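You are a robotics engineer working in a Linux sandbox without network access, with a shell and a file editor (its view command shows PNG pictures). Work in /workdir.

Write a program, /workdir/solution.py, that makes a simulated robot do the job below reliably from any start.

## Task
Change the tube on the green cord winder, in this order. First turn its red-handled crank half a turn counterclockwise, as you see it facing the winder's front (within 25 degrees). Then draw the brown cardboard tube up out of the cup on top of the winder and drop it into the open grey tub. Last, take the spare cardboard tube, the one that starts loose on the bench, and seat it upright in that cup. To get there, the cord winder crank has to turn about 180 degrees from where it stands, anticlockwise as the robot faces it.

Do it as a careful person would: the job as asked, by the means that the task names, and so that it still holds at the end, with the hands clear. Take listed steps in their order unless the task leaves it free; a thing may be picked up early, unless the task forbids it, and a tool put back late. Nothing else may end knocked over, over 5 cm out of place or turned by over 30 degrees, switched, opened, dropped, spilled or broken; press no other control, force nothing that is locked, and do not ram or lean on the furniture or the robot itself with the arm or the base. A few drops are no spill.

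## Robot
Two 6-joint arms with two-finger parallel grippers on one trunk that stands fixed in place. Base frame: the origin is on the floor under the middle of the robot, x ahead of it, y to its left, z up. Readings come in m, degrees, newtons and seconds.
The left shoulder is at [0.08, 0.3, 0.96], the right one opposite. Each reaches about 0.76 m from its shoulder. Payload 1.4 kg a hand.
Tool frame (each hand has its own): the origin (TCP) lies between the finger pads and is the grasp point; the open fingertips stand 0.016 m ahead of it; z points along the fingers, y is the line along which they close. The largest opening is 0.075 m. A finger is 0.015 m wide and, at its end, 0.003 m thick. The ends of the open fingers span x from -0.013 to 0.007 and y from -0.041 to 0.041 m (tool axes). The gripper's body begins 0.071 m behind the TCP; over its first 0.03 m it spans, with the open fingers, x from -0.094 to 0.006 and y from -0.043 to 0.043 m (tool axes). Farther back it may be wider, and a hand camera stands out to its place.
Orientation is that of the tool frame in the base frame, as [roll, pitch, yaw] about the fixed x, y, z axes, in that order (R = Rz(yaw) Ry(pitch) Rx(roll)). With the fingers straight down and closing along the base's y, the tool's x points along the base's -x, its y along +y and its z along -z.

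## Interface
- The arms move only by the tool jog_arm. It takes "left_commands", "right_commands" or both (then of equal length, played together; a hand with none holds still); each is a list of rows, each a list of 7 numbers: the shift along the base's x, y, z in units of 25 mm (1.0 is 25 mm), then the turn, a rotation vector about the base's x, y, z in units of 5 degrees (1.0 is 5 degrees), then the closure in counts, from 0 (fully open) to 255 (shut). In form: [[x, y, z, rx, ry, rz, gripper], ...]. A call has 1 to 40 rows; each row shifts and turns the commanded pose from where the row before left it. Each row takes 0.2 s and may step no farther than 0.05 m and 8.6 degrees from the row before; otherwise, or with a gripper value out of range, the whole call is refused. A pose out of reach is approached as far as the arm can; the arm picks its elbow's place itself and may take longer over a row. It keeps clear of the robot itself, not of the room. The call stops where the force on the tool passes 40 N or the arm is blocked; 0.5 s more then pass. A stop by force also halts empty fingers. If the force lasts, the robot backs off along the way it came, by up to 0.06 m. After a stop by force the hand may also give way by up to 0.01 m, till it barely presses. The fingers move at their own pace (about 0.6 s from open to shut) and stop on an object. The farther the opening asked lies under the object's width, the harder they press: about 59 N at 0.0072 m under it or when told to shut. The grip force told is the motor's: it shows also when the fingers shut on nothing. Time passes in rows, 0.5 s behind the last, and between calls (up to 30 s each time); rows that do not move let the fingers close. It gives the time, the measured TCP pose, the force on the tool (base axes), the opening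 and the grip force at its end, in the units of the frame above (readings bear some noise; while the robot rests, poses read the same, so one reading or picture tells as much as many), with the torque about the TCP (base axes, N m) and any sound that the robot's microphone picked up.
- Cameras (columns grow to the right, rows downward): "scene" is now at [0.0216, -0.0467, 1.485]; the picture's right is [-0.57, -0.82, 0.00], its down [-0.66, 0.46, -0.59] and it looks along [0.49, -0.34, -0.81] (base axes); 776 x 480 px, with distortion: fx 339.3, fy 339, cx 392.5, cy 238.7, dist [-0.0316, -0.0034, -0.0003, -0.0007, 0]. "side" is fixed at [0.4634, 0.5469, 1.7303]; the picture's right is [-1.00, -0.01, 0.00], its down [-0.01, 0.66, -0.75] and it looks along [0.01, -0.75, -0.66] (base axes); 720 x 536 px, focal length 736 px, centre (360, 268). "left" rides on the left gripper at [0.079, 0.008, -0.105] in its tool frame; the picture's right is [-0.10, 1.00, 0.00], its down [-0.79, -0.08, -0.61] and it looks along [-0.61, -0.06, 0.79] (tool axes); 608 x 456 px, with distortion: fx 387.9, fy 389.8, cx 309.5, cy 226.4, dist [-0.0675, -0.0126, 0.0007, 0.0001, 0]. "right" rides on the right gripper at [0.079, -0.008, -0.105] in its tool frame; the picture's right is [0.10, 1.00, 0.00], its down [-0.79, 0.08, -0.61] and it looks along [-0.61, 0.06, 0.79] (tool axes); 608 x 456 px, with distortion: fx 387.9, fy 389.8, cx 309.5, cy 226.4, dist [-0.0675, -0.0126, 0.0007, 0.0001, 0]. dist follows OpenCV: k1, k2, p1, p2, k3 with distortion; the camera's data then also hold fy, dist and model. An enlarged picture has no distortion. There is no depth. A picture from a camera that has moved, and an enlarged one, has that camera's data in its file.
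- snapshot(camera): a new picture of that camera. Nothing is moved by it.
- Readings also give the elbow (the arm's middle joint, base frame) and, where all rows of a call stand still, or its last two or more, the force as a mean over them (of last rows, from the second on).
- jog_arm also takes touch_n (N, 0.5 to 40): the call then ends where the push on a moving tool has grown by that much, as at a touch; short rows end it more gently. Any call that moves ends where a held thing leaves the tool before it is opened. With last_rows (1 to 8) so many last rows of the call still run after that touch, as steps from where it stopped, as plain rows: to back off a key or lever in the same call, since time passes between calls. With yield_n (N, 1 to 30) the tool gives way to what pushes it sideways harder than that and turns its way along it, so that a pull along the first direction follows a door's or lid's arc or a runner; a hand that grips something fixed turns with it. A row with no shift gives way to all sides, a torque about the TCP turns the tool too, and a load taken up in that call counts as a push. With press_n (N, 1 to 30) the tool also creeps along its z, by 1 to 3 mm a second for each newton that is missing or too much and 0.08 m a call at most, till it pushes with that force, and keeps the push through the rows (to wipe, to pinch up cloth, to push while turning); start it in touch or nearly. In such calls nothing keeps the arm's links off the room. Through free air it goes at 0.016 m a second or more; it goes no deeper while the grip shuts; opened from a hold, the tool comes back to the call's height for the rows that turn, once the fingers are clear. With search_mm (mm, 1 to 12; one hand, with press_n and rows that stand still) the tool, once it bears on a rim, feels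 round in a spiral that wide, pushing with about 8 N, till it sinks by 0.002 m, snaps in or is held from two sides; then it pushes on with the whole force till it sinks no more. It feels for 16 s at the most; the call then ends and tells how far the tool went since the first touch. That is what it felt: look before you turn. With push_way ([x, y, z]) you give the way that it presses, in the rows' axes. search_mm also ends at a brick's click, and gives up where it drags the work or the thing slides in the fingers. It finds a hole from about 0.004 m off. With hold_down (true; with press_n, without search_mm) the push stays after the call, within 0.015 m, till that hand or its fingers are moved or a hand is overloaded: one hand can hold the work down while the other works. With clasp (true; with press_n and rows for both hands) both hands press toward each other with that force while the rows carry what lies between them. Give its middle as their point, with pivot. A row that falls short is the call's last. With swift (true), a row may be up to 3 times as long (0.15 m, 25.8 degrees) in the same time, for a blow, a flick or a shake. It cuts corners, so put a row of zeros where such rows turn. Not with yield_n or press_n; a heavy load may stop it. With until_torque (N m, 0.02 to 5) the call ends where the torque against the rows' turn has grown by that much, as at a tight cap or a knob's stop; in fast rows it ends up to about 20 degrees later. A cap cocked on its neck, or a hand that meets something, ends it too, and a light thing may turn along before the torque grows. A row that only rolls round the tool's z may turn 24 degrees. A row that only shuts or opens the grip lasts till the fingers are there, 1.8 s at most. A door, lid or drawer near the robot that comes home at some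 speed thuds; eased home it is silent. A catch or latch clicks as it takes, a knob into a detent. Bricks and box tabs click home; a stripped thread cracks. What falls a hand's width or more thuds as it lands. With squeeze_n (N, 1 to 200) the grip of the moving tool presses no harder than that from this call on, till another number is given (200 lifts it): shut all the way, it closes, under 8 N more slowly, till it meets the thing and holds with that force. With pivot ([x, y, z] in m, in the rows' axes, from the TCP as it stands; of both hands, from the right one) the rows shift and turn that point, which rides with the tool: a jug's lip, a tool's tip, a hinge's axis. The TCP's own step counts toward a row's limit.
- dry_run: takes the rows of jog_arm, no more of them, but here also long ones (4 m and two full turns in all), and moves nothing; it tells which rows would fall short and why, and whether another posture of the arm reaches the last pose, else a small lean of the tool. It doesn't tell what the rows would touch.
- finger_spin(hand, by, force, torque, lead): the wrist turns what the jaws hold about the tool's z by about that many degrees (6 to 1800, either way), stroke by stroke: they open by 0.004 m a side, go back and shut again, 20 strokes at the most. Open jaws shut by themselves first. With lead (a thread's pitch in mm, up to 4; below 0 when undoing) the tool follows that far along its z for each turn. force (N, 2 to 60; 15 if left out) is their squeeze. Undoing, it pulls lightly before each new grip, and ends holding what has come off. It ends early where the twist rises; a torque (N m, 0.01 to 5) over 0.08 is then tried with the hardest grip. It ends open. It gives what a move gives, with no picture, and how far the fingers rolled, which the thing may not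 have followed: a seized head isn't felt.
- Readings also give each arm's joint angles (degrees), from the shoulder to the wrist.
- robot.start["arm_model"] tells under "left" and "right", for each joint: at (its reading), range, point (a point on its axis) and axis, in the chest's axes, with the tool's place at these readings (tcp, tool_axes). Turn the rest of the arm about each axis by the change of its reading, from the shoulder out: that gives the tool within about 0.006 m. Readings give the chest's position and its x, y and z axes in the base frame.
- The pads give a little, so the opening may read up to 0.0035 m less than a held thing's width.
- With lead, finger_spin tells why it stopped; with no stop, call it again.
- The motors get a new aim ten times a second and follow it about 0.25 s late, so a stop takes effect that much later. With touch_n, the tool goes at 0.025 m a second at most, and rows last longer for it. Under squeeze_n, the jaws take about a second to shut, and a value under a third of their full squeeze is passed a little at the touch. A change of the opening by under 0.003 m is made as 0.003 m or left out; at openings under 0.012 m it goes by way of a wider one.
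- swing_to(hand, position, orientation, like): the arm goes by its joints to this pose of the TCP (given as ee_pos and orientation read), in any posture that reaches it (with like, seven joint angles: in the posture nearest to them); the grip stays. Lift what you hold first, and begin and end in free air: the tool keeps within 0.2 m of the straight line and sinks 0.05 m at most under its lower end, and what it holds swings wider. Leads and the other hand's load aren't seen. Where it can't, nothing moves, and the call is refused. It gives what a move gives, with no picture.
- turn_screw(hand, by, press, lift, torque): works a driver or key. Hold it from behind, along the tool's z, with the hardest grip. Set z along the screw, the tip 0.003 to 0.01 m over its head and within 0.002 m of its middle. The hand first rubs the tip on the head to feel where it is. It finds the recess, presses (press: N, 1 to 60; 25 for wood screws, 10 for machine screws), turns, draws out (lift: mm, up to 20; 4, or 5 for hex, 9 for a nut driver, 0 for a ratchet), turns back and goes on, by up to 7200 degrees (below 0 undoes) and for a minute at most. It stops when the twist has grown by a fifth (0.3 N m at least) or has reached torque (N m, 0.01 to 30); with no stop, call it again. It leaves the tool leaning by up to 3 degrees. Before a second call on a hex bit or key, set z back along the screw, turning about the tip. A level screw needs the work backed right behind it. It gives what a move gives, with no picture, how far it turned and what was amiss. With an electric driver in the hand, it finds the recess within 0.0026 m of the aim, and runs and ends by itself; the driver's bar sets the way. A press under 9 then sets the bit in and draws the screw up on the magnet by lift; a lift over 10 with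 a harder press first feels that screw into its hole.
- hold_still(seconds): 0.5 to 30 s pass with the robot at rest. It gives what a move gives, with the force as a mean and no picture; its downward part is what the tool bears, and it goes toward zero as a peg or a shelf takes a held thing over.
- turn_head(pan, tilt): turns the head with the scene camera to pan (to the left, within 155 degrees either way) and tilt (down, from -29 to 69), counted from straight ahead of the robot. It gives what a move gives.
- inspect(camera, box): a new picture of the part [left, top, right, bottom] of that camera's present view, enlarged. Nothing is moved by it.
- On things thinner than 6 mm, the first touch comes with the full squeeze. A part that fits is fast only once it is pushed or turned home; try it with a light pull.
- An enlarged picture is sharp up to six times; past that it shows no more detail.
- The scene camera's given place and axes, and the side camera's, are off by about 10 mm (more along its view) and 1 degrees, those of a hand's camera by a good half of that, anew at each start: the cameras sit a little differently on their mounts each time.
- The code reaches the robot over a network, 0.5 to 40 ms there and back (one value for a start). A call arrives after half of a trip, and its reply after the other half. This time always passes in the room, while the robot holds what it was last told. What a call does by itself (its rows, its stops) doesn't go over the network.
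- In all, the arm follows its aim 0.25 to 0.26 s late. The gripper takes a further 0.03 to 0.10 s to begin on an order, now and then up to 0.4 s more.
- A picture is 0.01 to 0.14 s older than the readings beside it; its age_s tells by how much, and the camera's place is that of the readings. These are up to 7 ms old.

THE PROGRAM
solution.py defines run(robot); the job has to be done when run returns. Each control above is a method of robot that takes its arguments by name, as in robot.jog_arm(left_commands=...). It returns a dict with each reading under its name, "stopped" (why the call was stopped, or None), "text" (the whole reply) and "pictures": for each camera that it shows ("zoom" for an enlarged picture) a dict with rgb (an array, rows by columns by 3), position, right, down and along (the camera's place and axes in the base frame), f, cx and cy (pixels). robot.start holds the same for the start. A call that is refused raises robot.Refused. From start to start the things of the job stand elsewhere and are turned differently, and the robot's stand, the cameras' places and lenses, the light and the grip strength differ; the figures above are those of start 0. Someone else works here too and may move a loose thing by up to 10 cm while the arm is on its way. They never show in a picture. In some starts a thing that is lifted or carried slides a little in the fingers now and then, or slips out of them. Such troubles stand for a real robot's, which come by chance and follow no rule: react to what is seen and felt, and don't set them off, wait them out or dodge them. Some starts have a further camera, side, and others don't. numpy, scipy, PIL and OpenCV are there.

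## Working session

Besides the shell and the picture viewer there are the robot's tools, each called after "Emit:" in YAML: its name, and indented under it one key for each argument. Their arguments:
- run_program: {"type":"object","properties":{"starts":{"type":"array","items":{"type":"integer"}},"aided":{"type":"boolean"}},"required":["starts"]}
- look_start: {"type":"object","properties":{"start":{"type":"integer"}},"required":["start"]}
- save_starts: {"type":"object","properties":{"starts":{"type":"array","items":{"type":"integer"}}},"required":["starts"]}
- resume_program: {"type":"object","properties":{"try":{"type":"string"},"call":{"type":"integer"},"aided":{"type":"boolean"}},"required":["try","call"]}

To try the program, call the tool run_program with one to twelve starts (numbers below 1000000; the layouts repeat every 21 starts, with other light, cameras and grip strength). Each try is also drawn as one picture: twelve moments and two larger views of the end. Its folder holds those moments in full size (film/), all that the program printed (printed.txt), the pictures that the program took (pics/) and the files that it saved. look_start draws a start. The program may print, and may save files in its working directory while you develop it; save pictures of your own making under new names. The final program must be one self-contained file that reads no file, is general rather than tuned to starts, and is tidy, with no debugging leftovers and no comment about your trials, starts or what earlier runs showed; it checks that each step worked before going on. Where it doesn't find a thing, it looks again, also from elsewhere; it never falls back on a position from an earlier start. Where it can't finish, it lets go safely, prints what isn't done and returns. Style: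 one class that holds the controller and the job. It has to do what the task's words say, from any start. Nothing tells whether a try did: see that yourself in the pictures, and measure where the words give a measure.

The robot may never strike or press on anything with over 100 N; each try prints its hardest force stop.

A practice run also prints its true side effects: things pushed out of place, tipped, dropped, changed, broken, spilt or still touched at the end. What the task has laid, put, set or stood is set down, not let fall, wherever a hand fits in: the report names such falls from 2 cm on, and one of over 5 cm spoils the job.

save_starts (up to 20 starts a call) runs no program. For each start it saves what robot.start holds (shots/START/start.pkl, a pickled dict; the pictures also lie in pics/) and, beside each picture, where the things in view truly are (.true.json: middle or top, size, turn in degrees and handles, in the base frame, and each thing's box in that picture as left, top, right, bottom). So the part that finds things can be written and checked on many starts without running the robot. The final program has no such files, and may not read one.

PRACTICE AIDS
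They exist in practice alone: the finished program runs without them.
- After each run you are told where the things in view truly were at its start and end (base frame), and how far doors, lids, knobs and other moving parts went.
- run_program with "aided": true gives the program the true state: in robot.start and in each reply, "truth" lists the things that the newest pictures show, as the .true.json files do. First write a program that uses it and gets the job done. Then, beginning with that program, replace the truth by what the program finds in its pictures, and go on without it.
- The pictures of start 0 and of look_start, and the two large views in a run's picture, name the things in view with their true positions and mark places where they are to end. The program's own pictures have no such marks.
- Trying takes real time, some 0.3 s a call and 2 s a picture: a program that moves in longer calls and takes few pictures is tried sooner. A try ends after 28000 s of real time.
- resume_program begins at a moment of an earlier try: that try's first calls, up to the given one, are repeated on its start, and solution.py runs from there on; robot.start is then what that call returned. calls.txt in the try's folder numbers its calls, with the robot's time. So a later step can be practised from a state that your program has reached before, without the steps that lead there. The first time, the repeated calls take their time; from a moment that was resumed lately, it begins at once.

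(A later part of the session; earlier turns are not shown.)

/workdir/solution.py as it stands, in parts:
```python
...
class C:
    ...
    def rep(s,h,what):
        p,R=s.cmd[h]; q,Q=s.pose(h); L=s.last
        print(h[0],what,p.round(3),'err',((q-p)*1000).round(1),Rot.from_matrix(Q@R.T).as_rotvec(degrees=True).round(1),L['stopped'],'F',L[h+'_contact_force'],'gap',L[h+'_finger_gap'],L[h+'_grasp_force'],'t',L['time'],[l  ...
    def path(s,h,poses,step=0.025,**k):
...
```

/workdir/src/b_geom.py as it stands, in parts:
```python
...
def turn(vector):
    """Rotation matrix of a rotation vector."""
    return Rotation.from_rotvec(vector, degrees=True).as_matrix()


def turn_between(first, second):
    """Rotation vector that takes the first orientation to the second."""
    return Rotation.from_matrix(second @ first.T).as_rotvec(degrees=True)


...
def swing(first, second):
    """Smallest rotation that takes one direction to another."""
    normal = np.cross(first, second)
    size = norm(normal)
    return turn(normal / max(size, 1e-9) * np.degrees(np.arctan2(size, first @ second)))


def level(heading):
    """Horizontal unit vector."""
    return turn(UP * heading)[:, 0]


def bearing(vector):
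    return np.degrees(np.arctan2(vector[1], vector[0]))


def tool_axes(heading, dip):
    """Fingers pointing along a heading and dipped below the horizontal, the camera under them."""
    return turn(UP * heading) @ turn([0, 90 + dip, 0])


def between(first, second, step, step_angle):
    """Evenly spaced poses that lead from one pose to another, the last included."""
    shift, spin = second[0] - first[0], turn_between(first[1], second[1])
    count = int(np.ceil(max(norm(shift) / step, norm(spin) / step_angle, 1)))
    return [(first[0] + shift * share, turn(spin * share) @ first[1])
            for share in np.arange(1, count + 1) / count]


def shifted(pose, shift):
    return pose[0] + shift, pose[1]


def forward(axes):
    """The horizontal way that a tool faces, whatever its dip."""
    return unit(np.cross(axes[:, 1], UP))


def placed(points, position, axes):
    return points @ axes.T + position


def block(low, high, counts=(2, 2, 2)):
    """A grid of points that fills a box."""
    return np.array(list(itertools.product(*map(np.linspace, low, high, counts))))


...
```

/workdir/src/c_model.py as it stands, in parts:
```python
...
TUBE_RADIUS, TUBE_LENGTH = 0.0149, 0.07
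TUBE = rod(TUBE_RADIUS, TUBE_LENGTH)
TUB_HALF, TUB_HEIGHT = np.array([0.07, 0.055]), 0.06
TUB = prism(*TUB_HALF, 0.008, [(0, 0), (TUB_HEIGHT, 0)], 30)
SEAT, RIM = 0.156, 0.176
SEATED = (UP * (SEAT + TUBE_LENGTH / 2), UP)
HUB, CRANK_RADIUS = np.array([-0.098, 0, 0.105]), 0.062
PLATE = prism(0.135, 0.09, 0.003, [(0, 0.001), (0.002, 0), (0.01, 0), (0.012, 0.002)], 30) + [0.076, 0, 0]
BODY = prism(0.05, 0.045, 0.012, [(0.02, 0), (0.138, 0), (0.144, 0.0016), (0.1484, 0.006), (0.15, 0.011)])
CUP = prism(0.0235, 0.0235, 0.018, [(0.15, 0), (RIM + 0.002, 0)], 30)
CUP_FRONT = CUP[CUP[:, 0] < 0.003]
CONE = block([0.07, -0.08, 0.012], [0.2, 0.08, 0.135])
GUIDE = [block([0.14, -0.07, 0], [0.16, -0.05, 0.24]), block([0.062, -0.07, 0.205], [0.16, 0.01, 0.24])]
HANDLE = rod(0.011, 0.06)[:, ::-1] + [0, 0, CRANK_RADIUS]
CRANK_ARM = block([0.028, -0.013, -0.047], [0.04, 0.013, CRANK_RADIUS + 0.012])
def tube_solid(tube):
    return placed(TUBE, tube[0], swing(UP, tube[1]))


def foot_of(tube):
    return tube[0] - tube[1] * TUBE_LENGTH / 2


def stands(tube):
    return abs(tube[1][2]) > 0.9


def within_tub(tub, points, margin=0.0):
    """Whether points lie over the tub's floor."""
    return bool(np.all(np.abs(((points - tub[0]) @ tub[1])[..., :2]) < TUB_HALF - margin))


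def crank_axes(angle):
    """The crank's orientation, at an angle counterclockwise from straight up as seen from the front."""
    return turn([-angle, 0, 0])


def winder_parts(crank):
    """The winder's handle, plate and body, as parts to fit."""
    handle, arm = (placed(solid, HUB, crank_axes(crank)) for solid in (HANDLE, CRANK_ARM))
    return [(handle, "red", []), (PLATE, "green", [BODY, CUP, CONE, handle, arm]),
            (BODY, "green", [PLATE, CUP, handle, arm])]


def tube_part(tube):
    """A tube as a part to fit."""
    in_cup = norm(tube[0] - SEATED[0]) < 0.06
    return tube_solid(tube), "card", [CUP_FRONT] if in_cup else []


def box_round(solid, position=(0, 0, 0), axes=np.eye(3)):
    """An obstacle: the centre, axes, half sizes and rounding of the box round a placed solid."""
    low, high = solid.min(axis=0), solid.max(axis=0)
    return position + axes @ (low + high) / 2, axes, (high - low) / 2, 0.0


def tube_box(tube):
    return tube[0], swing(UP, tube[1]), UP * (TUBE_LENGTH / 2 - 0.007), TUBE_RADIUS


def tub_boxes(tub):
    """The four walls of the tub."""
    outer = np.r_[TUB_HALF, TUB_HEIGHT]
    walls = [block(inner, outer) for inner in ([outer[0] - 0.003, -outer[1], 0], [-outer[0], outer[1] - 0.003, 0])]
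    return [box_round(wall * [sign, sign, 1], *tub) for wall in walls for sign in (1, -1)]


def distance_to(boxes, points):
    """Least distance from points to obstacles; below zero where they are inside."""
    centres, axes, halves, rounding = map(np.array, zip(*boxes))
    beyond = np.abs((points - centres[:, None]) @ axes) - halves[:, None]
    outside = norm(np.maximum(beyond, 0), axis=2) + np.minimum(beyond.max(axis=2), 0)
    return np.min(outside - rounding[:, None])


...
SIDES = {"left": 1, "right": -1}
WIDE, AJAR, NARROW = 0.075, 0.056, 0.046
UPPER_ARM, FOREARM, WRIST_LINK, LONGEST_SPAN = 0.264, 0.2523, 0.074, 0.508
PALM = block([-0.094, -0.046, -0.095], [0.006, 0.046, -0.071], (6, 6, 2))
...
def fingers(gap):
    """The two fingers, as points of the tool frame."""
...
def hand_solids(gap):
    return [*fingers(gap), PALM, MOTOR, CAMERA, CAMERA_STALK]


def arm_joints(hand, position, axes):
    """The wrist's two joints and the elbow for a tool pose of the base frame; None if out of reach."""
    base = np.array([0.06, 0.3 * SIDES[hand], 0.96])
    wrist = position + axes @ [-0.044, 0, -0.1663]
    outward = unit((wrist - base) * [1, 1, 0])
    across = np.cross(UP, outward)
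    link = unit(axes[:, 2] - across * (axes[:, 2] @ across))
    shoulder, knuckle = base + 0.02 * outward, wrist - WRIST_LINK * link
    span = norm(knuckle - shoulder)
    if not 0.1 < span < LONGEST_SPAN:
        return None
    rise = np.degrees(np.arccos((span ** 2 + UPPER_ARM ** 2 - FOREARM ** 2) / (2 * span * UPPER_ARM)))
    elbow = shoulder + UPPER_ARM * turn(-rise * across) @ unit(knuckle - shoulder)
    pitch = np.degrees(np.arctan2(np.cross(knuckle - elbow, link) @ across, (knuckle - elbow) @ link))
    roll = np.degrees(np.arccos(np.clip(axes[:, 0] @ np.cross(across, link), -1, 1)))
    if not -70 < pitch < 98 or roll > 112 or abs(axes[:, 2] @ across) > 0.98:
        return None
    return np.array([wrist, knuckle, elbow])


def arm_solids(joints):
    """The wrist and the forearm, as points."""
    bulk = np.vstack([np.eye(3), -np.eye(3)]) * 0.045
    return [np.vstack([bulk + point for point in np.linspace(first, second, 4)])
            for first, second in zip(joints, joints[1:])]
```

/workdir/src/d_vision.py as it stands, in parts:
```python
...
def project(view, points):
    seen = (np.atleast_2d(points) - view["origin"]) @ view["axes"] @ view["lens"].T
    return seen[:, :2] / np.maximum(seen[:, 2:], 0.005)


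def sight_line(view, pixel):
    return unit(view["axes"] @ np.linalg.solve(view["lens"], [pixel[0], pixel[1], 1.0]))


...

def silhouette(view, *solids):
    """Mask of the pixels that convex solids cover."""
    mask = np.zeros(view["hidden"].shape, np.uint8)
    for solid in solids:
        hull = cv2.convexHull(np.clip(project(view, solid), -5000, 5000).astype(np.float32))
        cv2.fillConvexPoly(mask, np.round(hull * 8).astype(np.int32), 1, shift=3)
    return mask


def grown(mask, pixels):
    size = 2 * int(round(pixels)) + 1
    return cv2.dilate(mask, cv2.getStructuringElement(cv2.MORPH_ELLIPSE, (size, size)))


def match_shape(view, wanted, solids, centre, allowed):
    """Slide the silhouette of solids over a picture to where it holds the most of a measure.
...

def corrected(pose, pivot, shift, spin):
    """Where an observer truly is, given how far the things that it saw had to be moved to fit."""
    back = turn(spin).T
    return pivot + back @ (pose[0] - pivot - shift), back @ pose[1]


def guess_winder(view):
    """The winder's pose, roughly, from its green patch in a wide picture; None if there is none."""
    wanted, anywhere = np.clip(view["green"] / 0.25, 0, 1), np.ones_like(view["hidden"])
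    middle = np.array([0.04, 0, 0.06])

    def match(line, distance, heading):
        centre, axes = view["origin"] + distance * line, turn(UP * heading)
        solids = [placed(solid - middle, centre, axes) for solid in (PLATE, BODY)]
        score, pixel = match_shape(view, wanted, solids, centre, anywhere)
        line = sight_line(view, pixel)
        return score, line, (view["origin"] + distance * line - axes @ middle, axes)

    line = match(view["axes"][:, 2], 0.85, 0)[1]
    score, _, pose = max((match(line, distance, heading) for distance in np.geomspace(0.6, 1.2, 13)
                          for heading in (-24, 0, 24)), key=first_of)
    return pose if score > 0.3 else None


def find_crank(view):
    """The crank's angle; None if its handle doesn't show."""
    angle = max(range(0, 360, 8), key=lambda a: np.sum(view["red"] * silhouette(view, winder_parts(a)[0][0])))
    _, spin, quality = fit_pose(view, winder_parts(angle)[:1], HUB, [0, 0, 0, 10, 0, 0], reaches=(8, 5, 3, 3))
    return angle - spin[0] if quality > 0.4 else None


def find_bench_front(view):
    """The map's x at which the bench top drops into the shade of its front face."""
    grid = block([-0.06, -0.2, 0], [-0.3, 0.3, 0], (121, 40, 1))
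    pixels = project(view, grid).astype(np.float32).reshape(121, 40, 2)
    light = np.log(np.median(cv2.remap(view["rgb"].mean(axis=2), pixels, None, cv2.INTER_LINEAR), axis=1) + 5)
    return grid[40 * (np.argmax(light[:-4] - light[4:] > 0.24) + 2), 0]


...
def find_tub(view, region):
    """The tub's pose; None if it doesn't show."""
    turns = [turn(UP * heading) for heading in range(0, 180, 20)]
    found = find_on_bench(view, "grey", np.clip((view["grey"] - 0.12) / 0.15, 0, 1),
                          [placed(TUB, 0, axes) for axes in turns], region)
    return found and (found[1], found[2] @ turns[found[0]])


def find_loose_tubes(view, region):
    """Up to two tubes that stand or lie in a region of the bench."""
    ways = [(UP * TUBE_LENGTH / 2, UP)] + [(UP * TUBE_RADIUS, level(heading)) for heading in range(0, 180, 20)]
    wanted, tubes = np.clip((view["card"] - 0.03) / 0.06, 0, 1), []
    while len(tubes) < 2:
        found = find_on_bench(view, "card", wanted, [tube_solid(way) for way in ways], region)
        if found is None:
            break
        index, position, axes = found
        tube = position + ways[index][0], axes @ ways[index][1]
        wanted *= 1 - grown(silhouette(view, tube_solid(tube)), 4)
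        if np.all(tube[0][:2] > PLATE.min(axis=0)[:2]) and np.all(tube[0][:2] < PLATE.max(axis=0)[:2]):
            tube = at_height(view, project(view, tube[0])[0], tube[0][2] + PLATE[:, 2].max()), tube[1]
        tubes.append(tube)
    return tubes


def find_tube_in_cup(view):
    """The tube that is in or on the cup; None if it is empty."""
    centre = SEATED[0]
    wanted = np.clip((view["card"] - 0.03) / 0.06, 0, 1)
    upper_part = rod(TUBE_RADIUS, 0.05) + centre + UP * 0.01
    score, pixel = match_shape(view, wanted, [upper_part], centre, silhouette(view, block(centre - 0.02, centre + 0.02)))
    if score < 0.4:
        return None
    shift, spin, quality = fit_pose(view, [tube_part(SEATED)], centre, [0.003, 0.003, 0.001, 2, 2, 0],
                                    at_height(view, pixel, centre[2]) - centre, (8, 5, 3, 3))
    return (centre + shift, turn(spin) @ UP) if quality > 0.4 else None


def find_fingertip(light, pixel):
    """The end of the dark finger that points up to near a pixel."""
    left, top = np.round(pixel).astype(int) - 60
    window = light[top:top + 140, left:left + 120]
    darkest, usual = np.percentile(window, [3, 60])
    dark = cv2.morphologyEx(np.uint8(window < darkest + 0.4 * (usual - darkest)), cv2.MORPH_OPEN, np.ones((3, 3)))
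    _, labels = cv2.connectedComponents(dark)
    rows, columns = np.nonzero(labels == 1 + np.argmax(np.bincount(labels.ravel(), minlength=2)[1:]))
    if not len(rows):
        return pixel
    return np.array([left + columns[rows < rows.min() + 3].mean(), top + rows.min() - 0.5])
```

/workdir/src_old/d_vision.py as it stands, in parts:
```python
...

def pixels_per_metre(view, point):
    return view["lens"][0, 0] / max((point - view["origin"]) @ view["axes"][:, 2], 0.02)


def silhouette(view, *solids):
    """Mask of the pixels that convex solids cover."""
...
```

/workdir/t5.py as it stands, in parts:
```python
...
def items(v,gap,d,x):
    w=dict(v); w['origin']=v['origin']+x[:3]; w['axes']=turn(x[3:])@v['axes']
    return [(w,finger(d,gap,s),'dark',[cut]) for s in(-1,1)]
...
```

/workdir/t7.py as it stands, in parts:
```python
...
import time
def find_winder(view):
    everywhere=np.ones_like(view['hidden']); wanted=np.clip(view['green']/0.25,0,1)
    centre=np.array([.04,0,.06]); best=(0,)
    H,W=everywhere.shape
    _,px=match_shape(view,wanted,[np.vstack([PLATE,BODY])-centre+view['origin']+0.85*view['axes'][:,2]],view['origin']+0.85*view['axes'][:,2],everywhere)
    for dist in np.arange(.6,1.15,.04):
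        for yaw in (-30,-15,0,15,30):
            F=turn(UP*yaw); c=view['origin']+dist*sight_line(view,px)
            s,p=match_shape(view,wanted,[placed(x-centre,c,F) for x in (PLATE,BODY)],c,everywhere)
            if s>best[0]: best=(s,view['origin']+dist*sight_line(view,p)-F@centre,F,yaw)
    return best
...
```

```bash
cd /workdir
python3 - <<'E'
import re
s=open('src/c_model.py').read()
s=s.replace('''CUP_FRONT = CUP[CUP[:, 0] < 0.003]
''','''CUP_FRONT = [placed(block([0.019, -0.006, 0.15], [0.0235, 0.006, RIM + 0.001]), 0, turn(UP * heading))
             for heading in range(90, 271, 30)]
''')
s=s.replace('[CUP_FRONT] if in_cup else []','CUP_FRONT if in_cup else []')
s=s.replace('''def stands(tube):''','''def tube_in_tool(tube, pose):
    """A tube in the frame of a tool, its axis pointing away from the hand camera's side."""
    axis = tube[1] @ pose[1]
    return (tube[0] - pose[0]) @ pose[1], axis * -np.sign(axis[0])


def tube_from_tool(held, pose):
    return placed(held[0], *pose), pose[1] @ held[1]


def stands(tube):''')
s=s.replace('''def winder_parts(crank):''','''def handle_at(angle):
    return HUB + crank_axes(angle) @ UP * CRANK_RADIUS


def winder_parts(crank):''')
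s=s.replace('0.074, 0.508','0.074, 0.5155')
s=s.replace('''def arm_joints(hand, position, axes):
    """The wrist's two joints and the elbow for a tool pose of the base frame; None if out of reach."""
    base = np.array([0.06, 0.3 * SIDES[hand], 0.96])
''','''def arm_base(hand):
    return np.array([0.06, 0.3 * SIDES[hand], 0.96])


def park_pose(hand, dip=25):
    """A pose of the base frame that is clear of the bench and of the head camera's view."""
    return np.array([0.3, 0.42 * SIDES[hand], 1.08]), tool_axes(0, dip)


def drawn_back(pose):
    return shifted(pose, 0.02 * UP - 0.055 * forward(pose[1]))


def arm_posture(hand, position, axes):
    """The wrist's two joints and the elbow for a tool pose of the base frame, and the reach to spare.

    None if the arm can't take that pose.
    """
    base = arm_base(hand)
''')
s=s.replace('return np.array([wrist, knuckle, elbow])','return np.array([wrist, knuckle, elbow]), LONGEST_SPAN - span')
open('src/c_model.py','w').write(s)
s=open('src/d_vision.py').read()
s=s.replace('''def find_loose_tubes(view, region):
    """Up to two tubes that stand or lie in a region of the bench."""''','''def card_patches(view):
    """How surely each pixel shows cardboard rather than the wood of the bench."""
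    return np.clip((view["card"] - 0.03) / 0.06, 0, 1) * (1 - view["hidden"])


def tub_mouth(view, tub):
    return grown(silhouette(view, placed(TUB[TUB[:, 2] > 0], *tub)), 2)


def shows_tube_in_tub(view, tub):
    whole_tube = silhouette(view, TUBE + tub[0]).sum()
    return np.sum(card_patches(view) * tub_mouth(view, tub)) > 0.2 * whole_tube


def find_loose_tubes(view, region, tub):
    """Up to two tubes that stand or lie in a region of the bench, outside the tub."""''')
s=s.replace('wanted, tubes = np.clip((view["card"] - 0.03) / 0.06, 0, 1), []','wanted, tubes = card_patches(view) * (1 - tub_mouth(view, tub)), []')
s=s.replace('''    wanted = np.clip((view["card"] - 0.03) / 0.06, 0, 1)
    upper_part''','''    upper_part''').replace('''    score, pixel = match_shape(view, wanted, [upper_part], centre, silhouette(view, block(centre - 0.02, centre + 0.02)))
''','''    score, pixel = match_shape(view, card_patches(view), [upper_part], centre,
                               silhouette(view, block(centre - 0.02, centre + 0.02)))
''')
s=s.replace('''def find_fingertip(''','''def find_near(view, parts, pivot, window, turning):
    """Find parts up to a window's width from where they are expected; gives what fit_pose does."""
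    solid, colour, _ = parts[0]
    centre = solid.mean(axis=0)
    score, pixel = match_shape(view, view[colour], [solid], centre,
                               silhouette(view, block(centre - window, centre + window)))
    if score < 0.04:
        return np.zeros(3), np.zeros(3), 0.0
    start = view["origin"] + sight_line(view, pixel) * norm(centre - view["origin"]) - centre
    return fit_pose(view, parts, pivot, [window / 2] * 3 + [turning] * 3, start)


def is_bare(view, patch):
    """Whether a patch of the bench shows nothing but wood or cardboard."""
    inside = silhouette(view, patch) > 0
    return inside.any() and np.mean((view["card"][inside] < -0.055) | (view["grey"][inside] > 0.2)) < 0.08


def find_fingertip(''')
open('src/d_vision.py','w').write(s)
E
cat > src/e_job.py <<'E'

# ------------------------------------------------------------------------------------------ the job

TUBE_SQUEEZE, HANDLE_SQUEEZE = 12, 25
GRIP_HEIGHT, LYING_GRIP_HEIGHT = 0.05, 0.023
LIFT = 0.045
TIGHT, ENOUGH, ROOMY = 0.006, 0.018, 0.025
HEADINGS = (0, -12, 12, -25, 25, -40, 40)
ATTEMPTS = 9


def best_plan(options, room_of, least=TIGHT):
    """Of pairs of a penalty and a plan, the plan that leaves the most room for its penalty."""
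    best, best_score = None, -np.inf
    for penalty, plan in sorted(options, key=first_of):
        if ENOUGH - penalty <= best_score:
            break
        room = room_of(plan)
        if room >= least and min(room, ENOUGH) - penalty > best_score:
            best, best_score = plan, min(room, ENOUGH) - penalty
    return best


class TubeChange:
    """Controls the arms and the cameras, and does the job with them.

    One hand works at a time while the other is parked.  A mishap is raised as a RuntimeError; the
    step is then taken up again from a fresh look at the bench.
    """

    def __init__(self, robot):
        self.robot = robot
        self.reading = robot.start
        self.hand = self.near_hand = "right"
        self.command = {hand: self.read_pose(hand) for hand in SIDES}
        self.opening = dict.fromkeys(SIDES, WIDE)
        self.way_out = None

        # How the map lies in the arms' readings and in the head camera's; where the hand cameras sit.
        self.origin, self.facing = np.zeros(3), np.eye(3)
        self.twist = dict.fromkeys(SIDES, np.eye(3))
        self.at_cup = None
        self.head = np.zeros(3), np.eye(3)
        self.mount = {}

        # What is known of the workplace.
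        self.wide_view = self.bench_view = self.bench_front = None
        self.crank = self.crank_goal = self.tub = None
        self.tubes = {"old": SEATED, "spare": None}
        self.held_name = self.held = None

    # ------------------------------------------------------------------------------------- the steps

    def run(self):
        steps = [("drawing the arms back", self.stow_arms), ("finding the things", self.map_workplace),
                 ("turning the crank", self.turn_crank),
                 ("dropping the old tube into the tub", self.discard_old_tube),
                 ("seating the spare tube", self.seat_spare_tube)]
        for index, (name, step) in enumerate(steps):
            if not self.persist(step):
                self.let_go()
                print("Not done:", "; ".join(left for left, _ in steps[index:]))
                return
            print("Done:", name)

    def persist(self, step):
        """Repeat a step until it sees that its work is done."""
        for _ in range(ATTEMPTS):
            try:
                self.back_out()
                if step():
                    return True
            except (RuntimeError, self.robot.Refused) as mishap:
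                print("Looking again:", mishap)
        return False

    def let_go(self):
        """Put down what is held and take the hand away."""
        for action in (self.back_out, self.set_down, self.back_out, self.park):
            try:
                action()
            except (RuntimeError, self.robot.Refused) as mishap:
                print("While letting go:", mishap)

    def stow_arms(self):
        for hand in SIDES:
            self.hand = hand
            position, axes = self.pose()
            self.follow([(np.array([0.32, position[1], position[2] + 0.015]), axes), park_pose(hand)])
        return True

    def map_workplace(self):
        """Find the things with the head camera, then tie the nearer arm to them with its own camera."""
        self.find_winder()
        self.survey()
        self.crank_goal = self.crank + 180
        self.use(self.near_hand)
        position = handle_at(self.crank) - [0.11, 0, 0]
        position[2] = max(position[2], 0.14)
        self.travel((position, tool_axes(0, 25)))
        self.align(winder_parts(self.crank), 0.05, "the crank")
        return True

    def turn_crank(self):
        def clear_of_crank(spare):
            return all(self.plan_stroke(start, end, spare) for start, end in strokes)

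        self.survey()
        rest = self.crank_goal - self.crank
        if abs(rest) < 8:
            return True
        angles = np.linspace(self.crank, self.crank_goal, int(abs(rest) // 110) + 2)
        strokes = list(zip(angles, angles[1:]))
        if self.held is None and clear_of_crank(self.tubes["spare"]):
            self.stroke(self.plan_stroke(*strokes[0], self.tubes["spare"]))
        else:
            self.pick("spare")
            self.set_down(clear_of_crank)
        return False

    def discard_old_tube(self):
        self.survey()
        if "old" not in self.tubes:
            return True
        self.pick("old", self.plan_drop)
        if not self.drop_into_tub():
            other = next(hand for hand in SIDES if hand != self.hand)
            self.set_down(lambda tube: self.plan_grasp(tube, other))
        return False

    def seat_spare_tube(self):
        def seatable(held, hand):
            return hand == self.near_hand and self.plan_put(held, hand, UP * SEAT)

        self.survey()
        if self.held is None and norm(self.tubes["spare"][0] - SEATED[0]) < 0.008:
            return True
        self.pick("spare", seatable)
        if seatable(self.held, self.hand):
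            self.seat()
        else:
            self.set_down(lambda tube: self.plan_grasp(tube, self.near_hand, seatable))
        return False

    # ------------------------------------------------------------------------------------- handiwork

    def stroke(self, poses):
        """Take the handle and carry it along an arc; it doesn't spin, so the hand turns with it."""
        back = np.array([-0.065, 0, 0])
        self.use(self.near_hand)
        self.opening[self.hand] = AJAR
        self.travel(shifted(poses[0], back))
        self.align(winder_parts(self.crank), 0.02, "the crank")
        self.way_out = shifted(poses[0], back)
        self.follow(poses[:1], 0.012)
        self.creep(poses[0][0], 0.002)
        self.grip(HANDLE_SQUEEZE, 0.022, "the handle")
        try:
            self.follow(poses[1:])
            for _ in range(3):
                lag = swing(*((position - HUB) * [0, 1, 1] for position in (self.pose()[0], poses[-1][0])))
                if norm(turn_between(np.eye(3), lag)) < 3:
                    break
                position, axes = self.to_map(self.command[self.hand])
                self.follow([(HUB + lag @ (position - HUB), lag @ axes)])
            self.follow([self.pose()])
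        finally:
            self.way_out = shifted(self.pose(), back)
        self.back_out()

    def pick(self, name, usable=None):
        """Take a tube and lift it, if possible with a hand and a grasp that suit its further use."""
        if self.held is not None:
            return
        tube = self.tubes[name]
        in_cup = tube[0][2] > SEAT
        hands = [self.near_hand] + [hand for hand in SIDES if hand != self.near_hand and not in_cup]
        plans = ((hand, self.plan_grasp(tube, hand, test)) for test in (usable, None) for hand in hands)
        hand, plan = next((choice for choice in plans if choice[1]), (None, None))
        if plan is None:
            raise RuntimeError(f"no hand can get at the {name} tube")
        stand_off, grasp, opening = plan
        self.use(hand)
        self.opening[hand] = opening
        self.travel(stand_off)
        self.align([tube_part(tube)], 0.02, f"the {name} tube")
        self.way_out = stand_off
        self.follow([grasp], 0.012)
        self.align([tube_part(tube)], 0.012, f"the {name} tube")
        self.creep(grasp[0])
        self.grip(TUBE_SQUEEZE, 2 * TUBE_RADIUS, f"the {name} tube")
        if in_cup:
            self.at_cup = self.origin, self.twist[hand]
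        self.held_name, self.held = name, tube_in_tool(tube, self.pose())
        self.way_out = shifted(grasp, UP * LIFT)
        self.creep(self.way_out[0], 0.004, 0.012)
        self.way_out = None
        self.check_held()

    def drop_into_tub(self):
        """Lower the held tube into the tub and let it go; False if this hand doesn't get there."""
        for _ in range(4):
            plan = self.plan_drop(self.held, self.hand)
            if not plan:
                return False
            above, inside = plan
            self.travel(above)
            slide = self.check_held()
            view = self.head_view(self.tub[0] + UP * 0.04, 0.2)
            tub = find_tub(view, block(self.tub[0] - [0.13, 0.13, 0], self.tub[0] + [0.13, 0.13, 0]))
            if tub is None:
                raise RuntimeError("the tub is no longer where it was")
            moved, self.tub = norm(tub[0] - self.tub[0]), tub
            if moved < 0.008 and slide < 0.006:
                self.sight_held(view)
                self.creep(above[0], 0.004)
                self.way_out = above
                self.follow([inside], 0.015)
                self.release(NARROW)
                self.back_out()
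                return True
        raise RuntimeError("the tub or the tube keeps shifting")

    def seat(self):
        """Centre the held tube over the cup by both cameras, lower it in and let go once it is home."""
        if self.at_cup:
            self.origin, self.twist[self.hand] = self.at_cup
        pose = self.hover_over(UP * SEAT)
        for height in (RIM + 0.012, RIM + 0.007, RIM + 0.007, RIM + 0.007):
            self.bring_foot(UP * height)
            self.check_held()
            self.sight_held(self.head_view(UP * RIM, 0.1))
            if height < RIM + 0.01 and norm(foot_of(self.held_tube())[:2]) < 0.0015:
                break
        self.bring_foot(UP * (SEAT + 0.001))
        self.check_held()
        foot = foot_of(self.held_tube())
        if foot[2] > SEAT + 0.008 or norm(foot[:2]) > 0.008:
            raise RuntimeError("the tube did not go into the cup")
        self.release(AJAR)
        self.way_out = drawn_back((self.pose()[0], pose[1]))
        self.back_out()

    def set_down(self, suits=None):
        """Stand or lay the held tube on the nearest bare spot of the bench that suits."""
        if self.held is None:
            return
        place = self.plan_spot(suits) or self.plan_spot(None)
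        if not place:
            raise RuntimeError("there is no room to put the tube down")
        pose = self.hover_over(*place)
        self.follow([shifted(pose, UP * 0.012)], 0.015)
        self.check_held()
        depth = tube_solid(self.held_tube())[:, 2].min() + 0.002
        self.creep(np.r_[pose[0][:2], self.pose()[0][2] - depth], 0.002)
        self.release(AJAR)
        self.way_out = drawn_back((self.pose()[0], pose[1]))
        self.back_out()

    def hover_over(self, spot, standing=True):
        """Carry the held tube to above a spot, allowing for slides; gives the pose that sets it down."""
        for _ in range(4):
            pose = self.plan_put(self.held, self.hand, spot, standing)
            if not pose:
                break
            self.travel(shifted(pose, UP * LIFT))
            if self.check_held() < 0.004:
                self.way_out = shifted(pose, UP * LIFT)
                return pose
        raise RuntimeError("the tube has shifted in the fingers")

    def bring_foot(self, goal):
        self.creep(self.pose()[0] + goal - foot_of(self.held_tube()), 0.0012)

    # -------------------------------------------------------------------------------------- planning

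    def obstacles(self, but=None, crank=True):
        """Boxes round all that is on the bench, but for one tube and the one that is held."""
        bench = block([self.bench_front, -2, -1], [2, 2, 0])
        boxes = [box_round(solid) for solid in (bench, PLATE, BODY, CUP, CONE, *GUIDE)] + tub_boxes(self.tub)
        if crank:
            boxes += [box_round(solid, HUB, crank_axes(self.crank)) for solid in (HANDLE, CRANK_ARM)]
        return boxes + [tube_box(tube) for name, tube in self.tubes.items()
                        if name != self.held_name and tube is not but]

    def room(self, hand, poses, points, boxes):
        """Least clearance of the arm and of points on its tool; reach to spare counts as room too."""
        least = np.inf
        for pose in poses:
            posture = arm_posture(hand, *self.to_base(pose, hand))
            if posture is None:
                return -1.0
            arm = arm_solids((posture[0] - self.origin) @ self.facing)
            least = min(least, posture[1], distance_to(boxes, np.vstack([placed(points, *pose), *arm])))
            if least < 0:
                break
        return least

    def heading_to(self, point, hand):
        return bearing(point - (arm_base(hand) - self.origin) @ self.facing)

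    def plan_stroke(self, start, end, spare):
        """The poses for one stroke of the crank; None if the spare tube, placed so, is in its way."""
        angles = np.linspace(start, end, int(abs(end - start) / 5) + 2)
        crank = np.vstack([block(solid.min(axis=0), solid.max(axis=0), (4, 2, 4)) for solid in (HANDLE, CRANK_ARM)])
        swept = np.vstack([placed(crank, HUB, crank_axes(angle)) for angle in angles])
        if distance_to([tube_box(spare)], swept) < 0.012:
            return None
        boxes = self.obstacles(self.tubes["spare"], crank=False) + [tube_box(spare)]
        points = np.vstack(hand_solids(AJAR))

        def room_of(poses):
            ends = [shifted(pose, [back, 0, 0]) for pose in (poses[0], poses[-1]) for back in (0, -0.03, -0.065)]
            return self.room(self.near_hand, ends + poses[::2], points, boxes)

        options = [(6e-5 * abs(roll + 10) + 2e-4 * abs(dip - 25),
                    [(handle_at(angle), crank_axes(roll + angle - angles.mean()) @ tool_axes(0, dip))
                     for angle in angles])
                   for dip in (25, 15, 35) for roll in range(-55, 40, 15)]
        return best_plan(options, room_of, 0.012)

    def plan_grasp(self, tube, hand, usable=None):
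        """A stand-off pose, a grasp and an opening for taking a tube; None if there is none."""
        if stands(tube):
            headings = [(self.heading_to(tube[0], hand) + offset, 1e-4 * abs(offset)) for offset in HEADINGS]
            dips = [(dip, 2e-4 * abs(dip - 30)) for dip in (10, 15, 20, 25, 30, 35, 42, 50, 60)]
            grip = tube[0] + UP * (GRIP_HEIGHT - TUBE_LENGTH / 2)
        else:
            headings = [(bearing(tube[1] * sign), 0.0) for sign in (1, -1)]
            dips = [(dip, 1e-4 * abs(dip - 60)) for dip in range(30, 91, 10)]
            grip = tube[0] + UP * (LYING_GRIP_HEIGHT - TUBE_RADIUS)
        options = []
        for dip, dip_penalty in dips:
            grasps = [((grip + 0.002 * level(heading), tool_axes(heading, dip)), dip_penalty + penalty)
                      for heading, penalty in headings]
            if usable is None or usable(tube_in_tool(tube, grasps[0][0]), hand):
                options += [(penalty + 0.1 * (WIDE - opening) + 0.05 * up,
                             (shifted(grasp, up * UP - back * forward(grasp[1])), grasp, opening))
                            for grasp, penalty in grasps for opening in (WIDE, AJAR, NARROW)
                            for back, up in (((0.06, 0.015), (0.03, 0.05)) if stands(tube) else ((0.02, 0.045),))]
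        boxes = self.obstacles(tube)
        points = {opening: np.vstack(hand_solids(opening)) for opening in (WIDE, AJAR, NARROW)}

        def room_of(plan):
            stand_off, grasp, opening = plan
            poses = [shifted(grasp, UP * LIFT), *between(grasp, stand_off, 0.025, 10), grasp]
            return self.room(hand, poses[::-1], points[opening], boxes)

        return best_plan(options, room_of)

    def plan_put(self, held, hand, spot, standing=True):
        """The pose that rests a tube, held so, on a spot; None if there is none."""
        dip = np.degrees(np.arctan2(-held[1][2], -held[1][0])) + (0 if standing else 90)
        anchor, goal = (foot_of(held), spot) if standing else (held[0], spot + UP * TUBE_RADIUS)
        options = []
        for offset, lean in itertools.product(HEADINGS, (0, -4, 4)):
            axes = tool_axes(self.heading_to(spot, hand) + offset, dip + lean)
            options.append((1e-4 * abs(offset) + 2e-3 * abs(lean), (goal - axes @ anchor, axes)))
        boxes, points = self.obstacles(self.tubes.get("spare") if spot[2] else None), np.vstack(hand_solids(AJAR))
        return best_plan(options, lambda pose: self.room(hand, [shifted(pose, UP * LIFT), pose, drawn_back(pose)],
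                                                         points, boxes), TIGHT if standing else 0.003)

    def plan_spot(self, suits):
        """The nearest bare spot that suits the held tube, and whether to stand it there."""
        here = self.held_tube()[0] * [1, 1, 0]
        spots = block([self.bench_front + 0.03, -0.3, 0], [self.bench_front + 0.23, 0.4, 0], (9, 29, 1))
        others = self.obstacles()[1:]
        for spot in sorted(spots, key=lambda spot: norm(spot - here) + 0.15 * (spot[0] < self.bench_front + 0.06)):
            patch = block(spot - [0.025, 0.035, 0], spot + [0.035, 0.035, 0])
            if distance_to(others, patch) < 0.005 or not is_bare(self.bench_view, patch):
                continue
            for standing in (True, False):
                pose = self.plan_put(self.held, self.hand, spot, standing)
                if pose and (suits is None or suits(tube_from_tool(self.held, pose))):
                    return spot, standing
        return None

    def plan_drop(self, held, hand):
        """Poses above the tub and in it for letting go of a tube held so; None if there are none."""
        heading, solid = self.heading_to(self.tub[0], hand), tube_solid(held)[::4]
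        options = []
        for dip, offset in itertools.product((0, 10, 20, 30, 40, 55), HEADINGS[:3]):
            axes = tool_axes(heading + offset, dip)
            hanging = solid @ axes.T
            for short in (0, 0.012, 0.024, 0.036):
                position = self.tub[0] - short * level(heading) - np.r_[(axes @ held[0])[:2], hanging[:, 2].min()]
                if within_tub(self.tub, hanging + position, 0.014):
                    above = position + UP * (TUB_HEIGHT + 0.02), axes
                    options += [(0.15 * (height + short) + 1e-4 * (abs(dip - 30) + abs(offset)),
                                 (above, (position + UP * height, axes))) for height in (0.016, 0.032, 0.048, 0.064)]
        boxes, points = self.obstacles(), np.vstack(hand_solids(NARROW))
        return best_plan(options, lambda poses: self.room(hand, poses, points, boxes), 0.01)

    def plan_route(self, start, goal):
        """The shortest of some detours up and back that keeps clear of things; None if none does."""
        solids = hand_solids(max(self.gap(), self.opening[self.hand]))
        if self.held is not None:
            solids.append(tube_solid(self.held)[::4])
        points, boxes = np.vstack(solids), self.obstacles()
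        ends = [(pose[0], self.room(self.hand, [pose], points, boxes)) for pose in (start, goal)]

        def cost(route):
            corners = np.array([pose[0] for pose in route])
            overhang = np.maximum(self.bench_front + 0.03 - corners[:, 0], 0).sum()
            return norm(np.diff(corners, axis=0), axis=1).sum() + 5 * overhang * (self.held is not None)

        heights = (0, 0.04, 0.08, 0.13, 0.19)
        routes = [[start, shifted(start, UP * rise - back * forward(start[1])),
                   shifted(goal, UP * fall - before * forward(goal[1])), goal]
                  for rise, fall, back, before in itertools.product(heights, heights, (0, 0.05, 0.11), (0, 0.05, 0.11))]
        best, least_lack = None, 0.012
        for route in sorted(routes, key=cost):
            lack = 0.0
            for pose in (pose for leg in zip(route, route[1:]) for pose in between(*leg, 0.02, 8)):
                needed = min(ROOMY, *(room + 0.2 * norm(pose[0] - end) for end, room in ends)) - 0.003
                lack = max(lack, needed - self.room(self.hand, [pose], points, boxes))
                if lack >= least_lack:
                    break
            else:
                best, least_lack = route[1:], lack
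                if lack == 0:
                    break
        return best

    # --------------------------------------------------------------------------------------- looking

    def find_winder(self):
        """Lay the map on the winder, turning the head until it shows."""
        for pan in (0, -35, 35):
            self.head = np.zeros(3), np.eye(3)
            self.aim_head(pan)
            guess = guess_winder(self.wide_view)
            if guess is None:
                continue
            self.head = -guess[0] @ guess[1], guess[1].T
            self.aim_head(pan)
            if self.register_head():
                shift, axes = self.head
                camera = self.wide_view["origin"]
                self.facing = turn(UP * bearing(axes[0]))
                self.origin = (camera - shift) @ axes - self.facing @ camera
                self.twist = dict.fromkeys(SIDES, self.facing)
                self.near_hand = "left" if self.origin[1] > 0 else "right"
                return
        raise RuntimeError("the winder is not to be seen")

    def aim_head(self, pan):
        self.reading = self.robot.turn_head(pan=pan, tilt=45)
        self.wide_view = self.head_view()

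    def register_head(self):
        """Correct the head camera's pose by the winder's outline; False if that doesn't fit."""
        view = self.head_view(np.array([0.03, 0, 0.085]), 0.17)
        before = view["origin"], view["axes"]
        if not register(view):
            return False
        change = view["axes"] @ before[1].T
        self.head = view["origin"] + change @ (self.head[0] - before[0]), change @ self.head[1]
        self.wide_view.update(origin=view["origin"], axes=change @ self.wide_view["axes"])
        return True

    def head_view(self, centre=None, radius=None):
        """The head camera's view in the map, enlarged round a point, with the working arm masked."""
        if centre is None:
            picture = self.robot.snapshot(camera="scene")["pictures"]["scene"]
        else:
            size = np.array(self.wide_view["hidden"].shape[::-1])
            half = size / size[1] * radius * pixels_per_metre(self.wide_view, centre)
            half = np.minimum(half, size / 2)
            middle = np.clip(project(self.wide_view, centre)[0], half, size - half)
            box = [int(edge) for edge in np.r_[middle - half, middle + half]]
            picture = self.robot.inspect(camera="scene", box=box)["pictures"]["zoom"]
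        view = make_view(picture)
        view["origin"], view["axes"] = placed(view["origin"], *self.head), self.head[1] @ view["axes"]
        posture = arm_posture(self.hand, *self.read_pose(self.hand))
        if self.tub is not None and posture:
            pose = self.pose()
            solids = [placed(solid, *pose) for solid in hand_solids(self.gap())]
            solids += arm_solids((posture[0] - self.origin) @ self.facing)
            view["hidden"] = grown(silhouette(view, *solids), 0.002 * pixels_per_metre(view, pose[0]))
        return view

    def hand_view(self):
        """The working hand's view in the map, with its fingers masked."""
        view = make_view(self.robot.snapshot(camera=self.hand)["pictures"][self.hand])
        (position, axes), pose = self.read_pose(self.hand), self.pose()
        camera = (view["origin"] - position) @ axes + self.mount.get(self.hand, 0)
        view["origin"], view["axes"] = placed(camera, *pose), pose[1] @ axes.T @ view["axes"]
        view["hidden"] = grown(silhouette(view, *(placed(finger, *pose) for finger in fingers(self.gap()))), 2)
        return view

    def calibrate_hand(self):
        """Find how far the parked hand's camera sits from its given place, by the fingertips.

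        Of two pictures at different dips, only the fingers are dark in both.
        """
        views = []
        for dip in (25, 12):
            self.follow([self.to_map(park_pose(self.hand, dip))])
            views.append(self.hand_view())
        light = cv2.GaussianBlur(np.max([view["rgb"].mean(axis=2) for view in views], axis=0), (0, 0), 0.8)
        view, pose = views[-1], self.pose()
        tips = placed(np.array([[0.006, side * (self.gap() / 2 + 0.002), 0.0155] for side in (-1, 1)]), *pose)
        lines = [sight_line(view, find_fingertip(light, pixel)) for pixel in project(view, tips)]
        across = [np.eye(3) - np.outer(line, line) for line in lines]
        offset = np.linalg.solve(sum(across), sum(part @ (tip - view["origin"]) for part, tip in zip(across, tips)))
        self.mount[self.hand] = offset @ pose[1] if norm(offset) < 0.025 else np.zeros(3)

    def bench_views(self):
        """Views of the bench, each from a wider angle or another way than the one before."""
        middle = np.array([0.03, 0.08, 0.03])
        if self.held is not None:
            yield self.head_view(middle, 0.28)
        self.park()
        yield self.head_view(middle, 0.28)
        for side in (1, -1, 0):
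            self.aim_head(bearing(self.origin) + 12 + 20 * side)
            if self.register_head():
                yield self.head_view(middle + [0, 0.25 * side, 0], 0.36)

    def survey(self):
        """Find the crank's angle, the tub and the tubes afresh."""
        for view in self.bench_views():
            if self.bench_front is None:
                self.bench_front = find_bench_front(view)
            if self.held is not None:
                view["hidden"] |= grown(silhouette(view, tube_solid(self.held_tube())), 8)
            region = block([self.bench_front, -0.55, 0], [0.36, 0.7, 0])
            crank, tub = find_crank(view), find_tub(view, region)
            if crank is None or tub is None:
                continue
            middle = 0 if self.crank_goal is None else self.crank_goal - 90
            self.crank, self.tub, self.bench_view = middle + (crank - middle + 180) % 360 - 180, tub, view
            if self.identify_tubes(view, region):
                return
        raise RuntimeError("the crank, the tub or a tube is not to be seen")

    def identify_tubes(self, view, region):
        """Tell the tubes in view apart by where each was last; False if one is not accounted for."""
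        def mismatch(order):
            return sum(0.6 if tube is None else 0.3 if self.tubes[name] is None else norm(tube[0] - self.tubes[name][0])
                       for name, tube in zip(names, order))

        names = [name for name in self.tubes if name != self.held_name]
        found = find_loose_tubes(view, region, self.tub) + [find_tube_in_cup(view), None, None]
        for name, tube in zip(names, min(itertools.permutations(found, len(names)), key=mismatch)):
            if tube is not None:
                self.tubes[name] = tube
            elif name == "old" and (within_tub(self.tub, self.tubes[name][0]) or shows_tube_in_tub(view, self.tub)):
                del self.tubes[name]
            else:
                return False
        return True

    def align(self, parts, window, what):
        """Correct where the hand is in the map by what its camera sees of some parts."""
        view, pose = self.hand_view(), self.pose()
        shift, spin, quality = find_near(view, parts, pose[0], window, 3 if len(parts) > 1 else 1.5)
        if quality < 0.5 or norm(shift) > window:
            raise RuntimeError(f"{what} is not where it was")
        self.origin = self.origin + self.facing @ (shift @ turn(spin))
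        self.twist[self.hand] = self.twist[self.hand] @ turn(spin)

    def check_held(self):
        """Measure how the tube sits in the fingers; gives how far its foot has moved in them."""
        view, pose, before = self.hand_view(), self.pose(), self.held
        for tilt in (0, 15, -15, 30, -30):
            tube = tube_from_tool([turn([0, tilt, 0]) @ part for part in before], pose)
            shift, spin, quality = find_near(view, [tube_part(tube)], tube[0], 0.016, 3)
            if quality > 0.65:
                self.held = tube_in_tool((tube[0] + shift, turn(spin) @ tube[1]), pose)
                break
        return norm(foot_of(self.held) - foot_of(before))

    def sight_held(self, view):
        """Correct where the hand is in the map by where the head camera sees the held tube."""
        tube = self.held_tube()
        shift, _, quality = fit_pose(view, [tube_part(tube)], foot_of(tube), [0.004, 0.004, 0.0005, 1.5, 1.5, 0],
                                     reaches=(20, 14, 9, 6, 4, 3, 3))
        if quality > 0.5:
            self.origin = self.origin - self.facing @ shift

    # ---------------------------------------------------------------------------------------- moving

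    def read_pose(self, hand):
        axes = Rotation.from_euler("xyz", self.reading[hand + "_orientation"], degrees=True).as_matrix()
        return np.array(self.reading[hand + "_ee_pos"], float), axes

    def to_base(self, pose, hand):
        return self.origin + self.facing @ pose[0], self.twist[hand] @ pose[1]

    def to_map(self, pose):
        return (pose[0] - self.origin) @ self.facing, self.twist[self.hand].T @ pose[1]

    def pose(self):
        return self.to_map(self.read_pose(self.hand))

    def gap(self):
        return self.reading[self.hand + "_finger_gap"]

    def held_tube(self):
        return tube_from_tool(self.held, self.pose())

    def use(self, hand):
        if hand != self.hand:
            self.park()
            self.hand = hand
        if hand not in self.mount:
            self.calibrate_hand()

    def park(self):
        goal = self.to_map(park_pose(self.hand))
        if norm(goal[0] - self.pose()[0]) > 0.03:
            self.travel(goal)

    def travel(self, goal):
        route = self.plan_route(self.pose(), goal)
        if route is None:
            raise RuntimeError("there is no clear way for the hand")
        self.follow(route)

    def back_out(self):
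        """Leave the work by the way that was noted on going in."""
        if self.way_out is not None:
            if self.held is None and self.opening[self.hand] == 0:
                self.release(AJAR)
            way_out, self.way_out = self.way_out, None
            self.follow([way_out], 0.012)

    def creep(self, goal, tolerance=0.0015, step=0.007):
        """Go straight to a position in short moves, each aimed anew, without pressing on anything."""
        start = self.pose()[0]
        aims = np.linspace(start, goal, int(norm(goal - start) / step) + 2)[1:]
        for aim in [*aims, goal, goal, goal]:
            position, command = self.pose()[0], self.to_map(self.command[self.hand])
            if norm((goal - position) * [1, 1, 0.5]) < tolerance or norm(command[0] - position) > 0.018:
                return
            self.follow([shifted(command, aim - position)])

    def follow(self, poses, step=0.025):
        """Move the tool along straight lines through poses of the map."""
        steps, last = [], self.command[self.hand]
        for goal in poses:
            for pose in between(last, self.to_base(goal, self.hand), step, 6):
                if norm(pose[0] - last[0]) > 1e-5 or norm(turn_between(last[1], pose[1])) > 1e-3:
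                    steps.append(pose)
                    last = pose
        for first in range(0, len(steps), 40):
            self.jog(steps[first:first + 40])

    def grip(self, squeeze, width, what):
        self.opening[self.hand] = 0
        self.jog([self.command[self.hand]] * 3, squeeze_n=squeeze)
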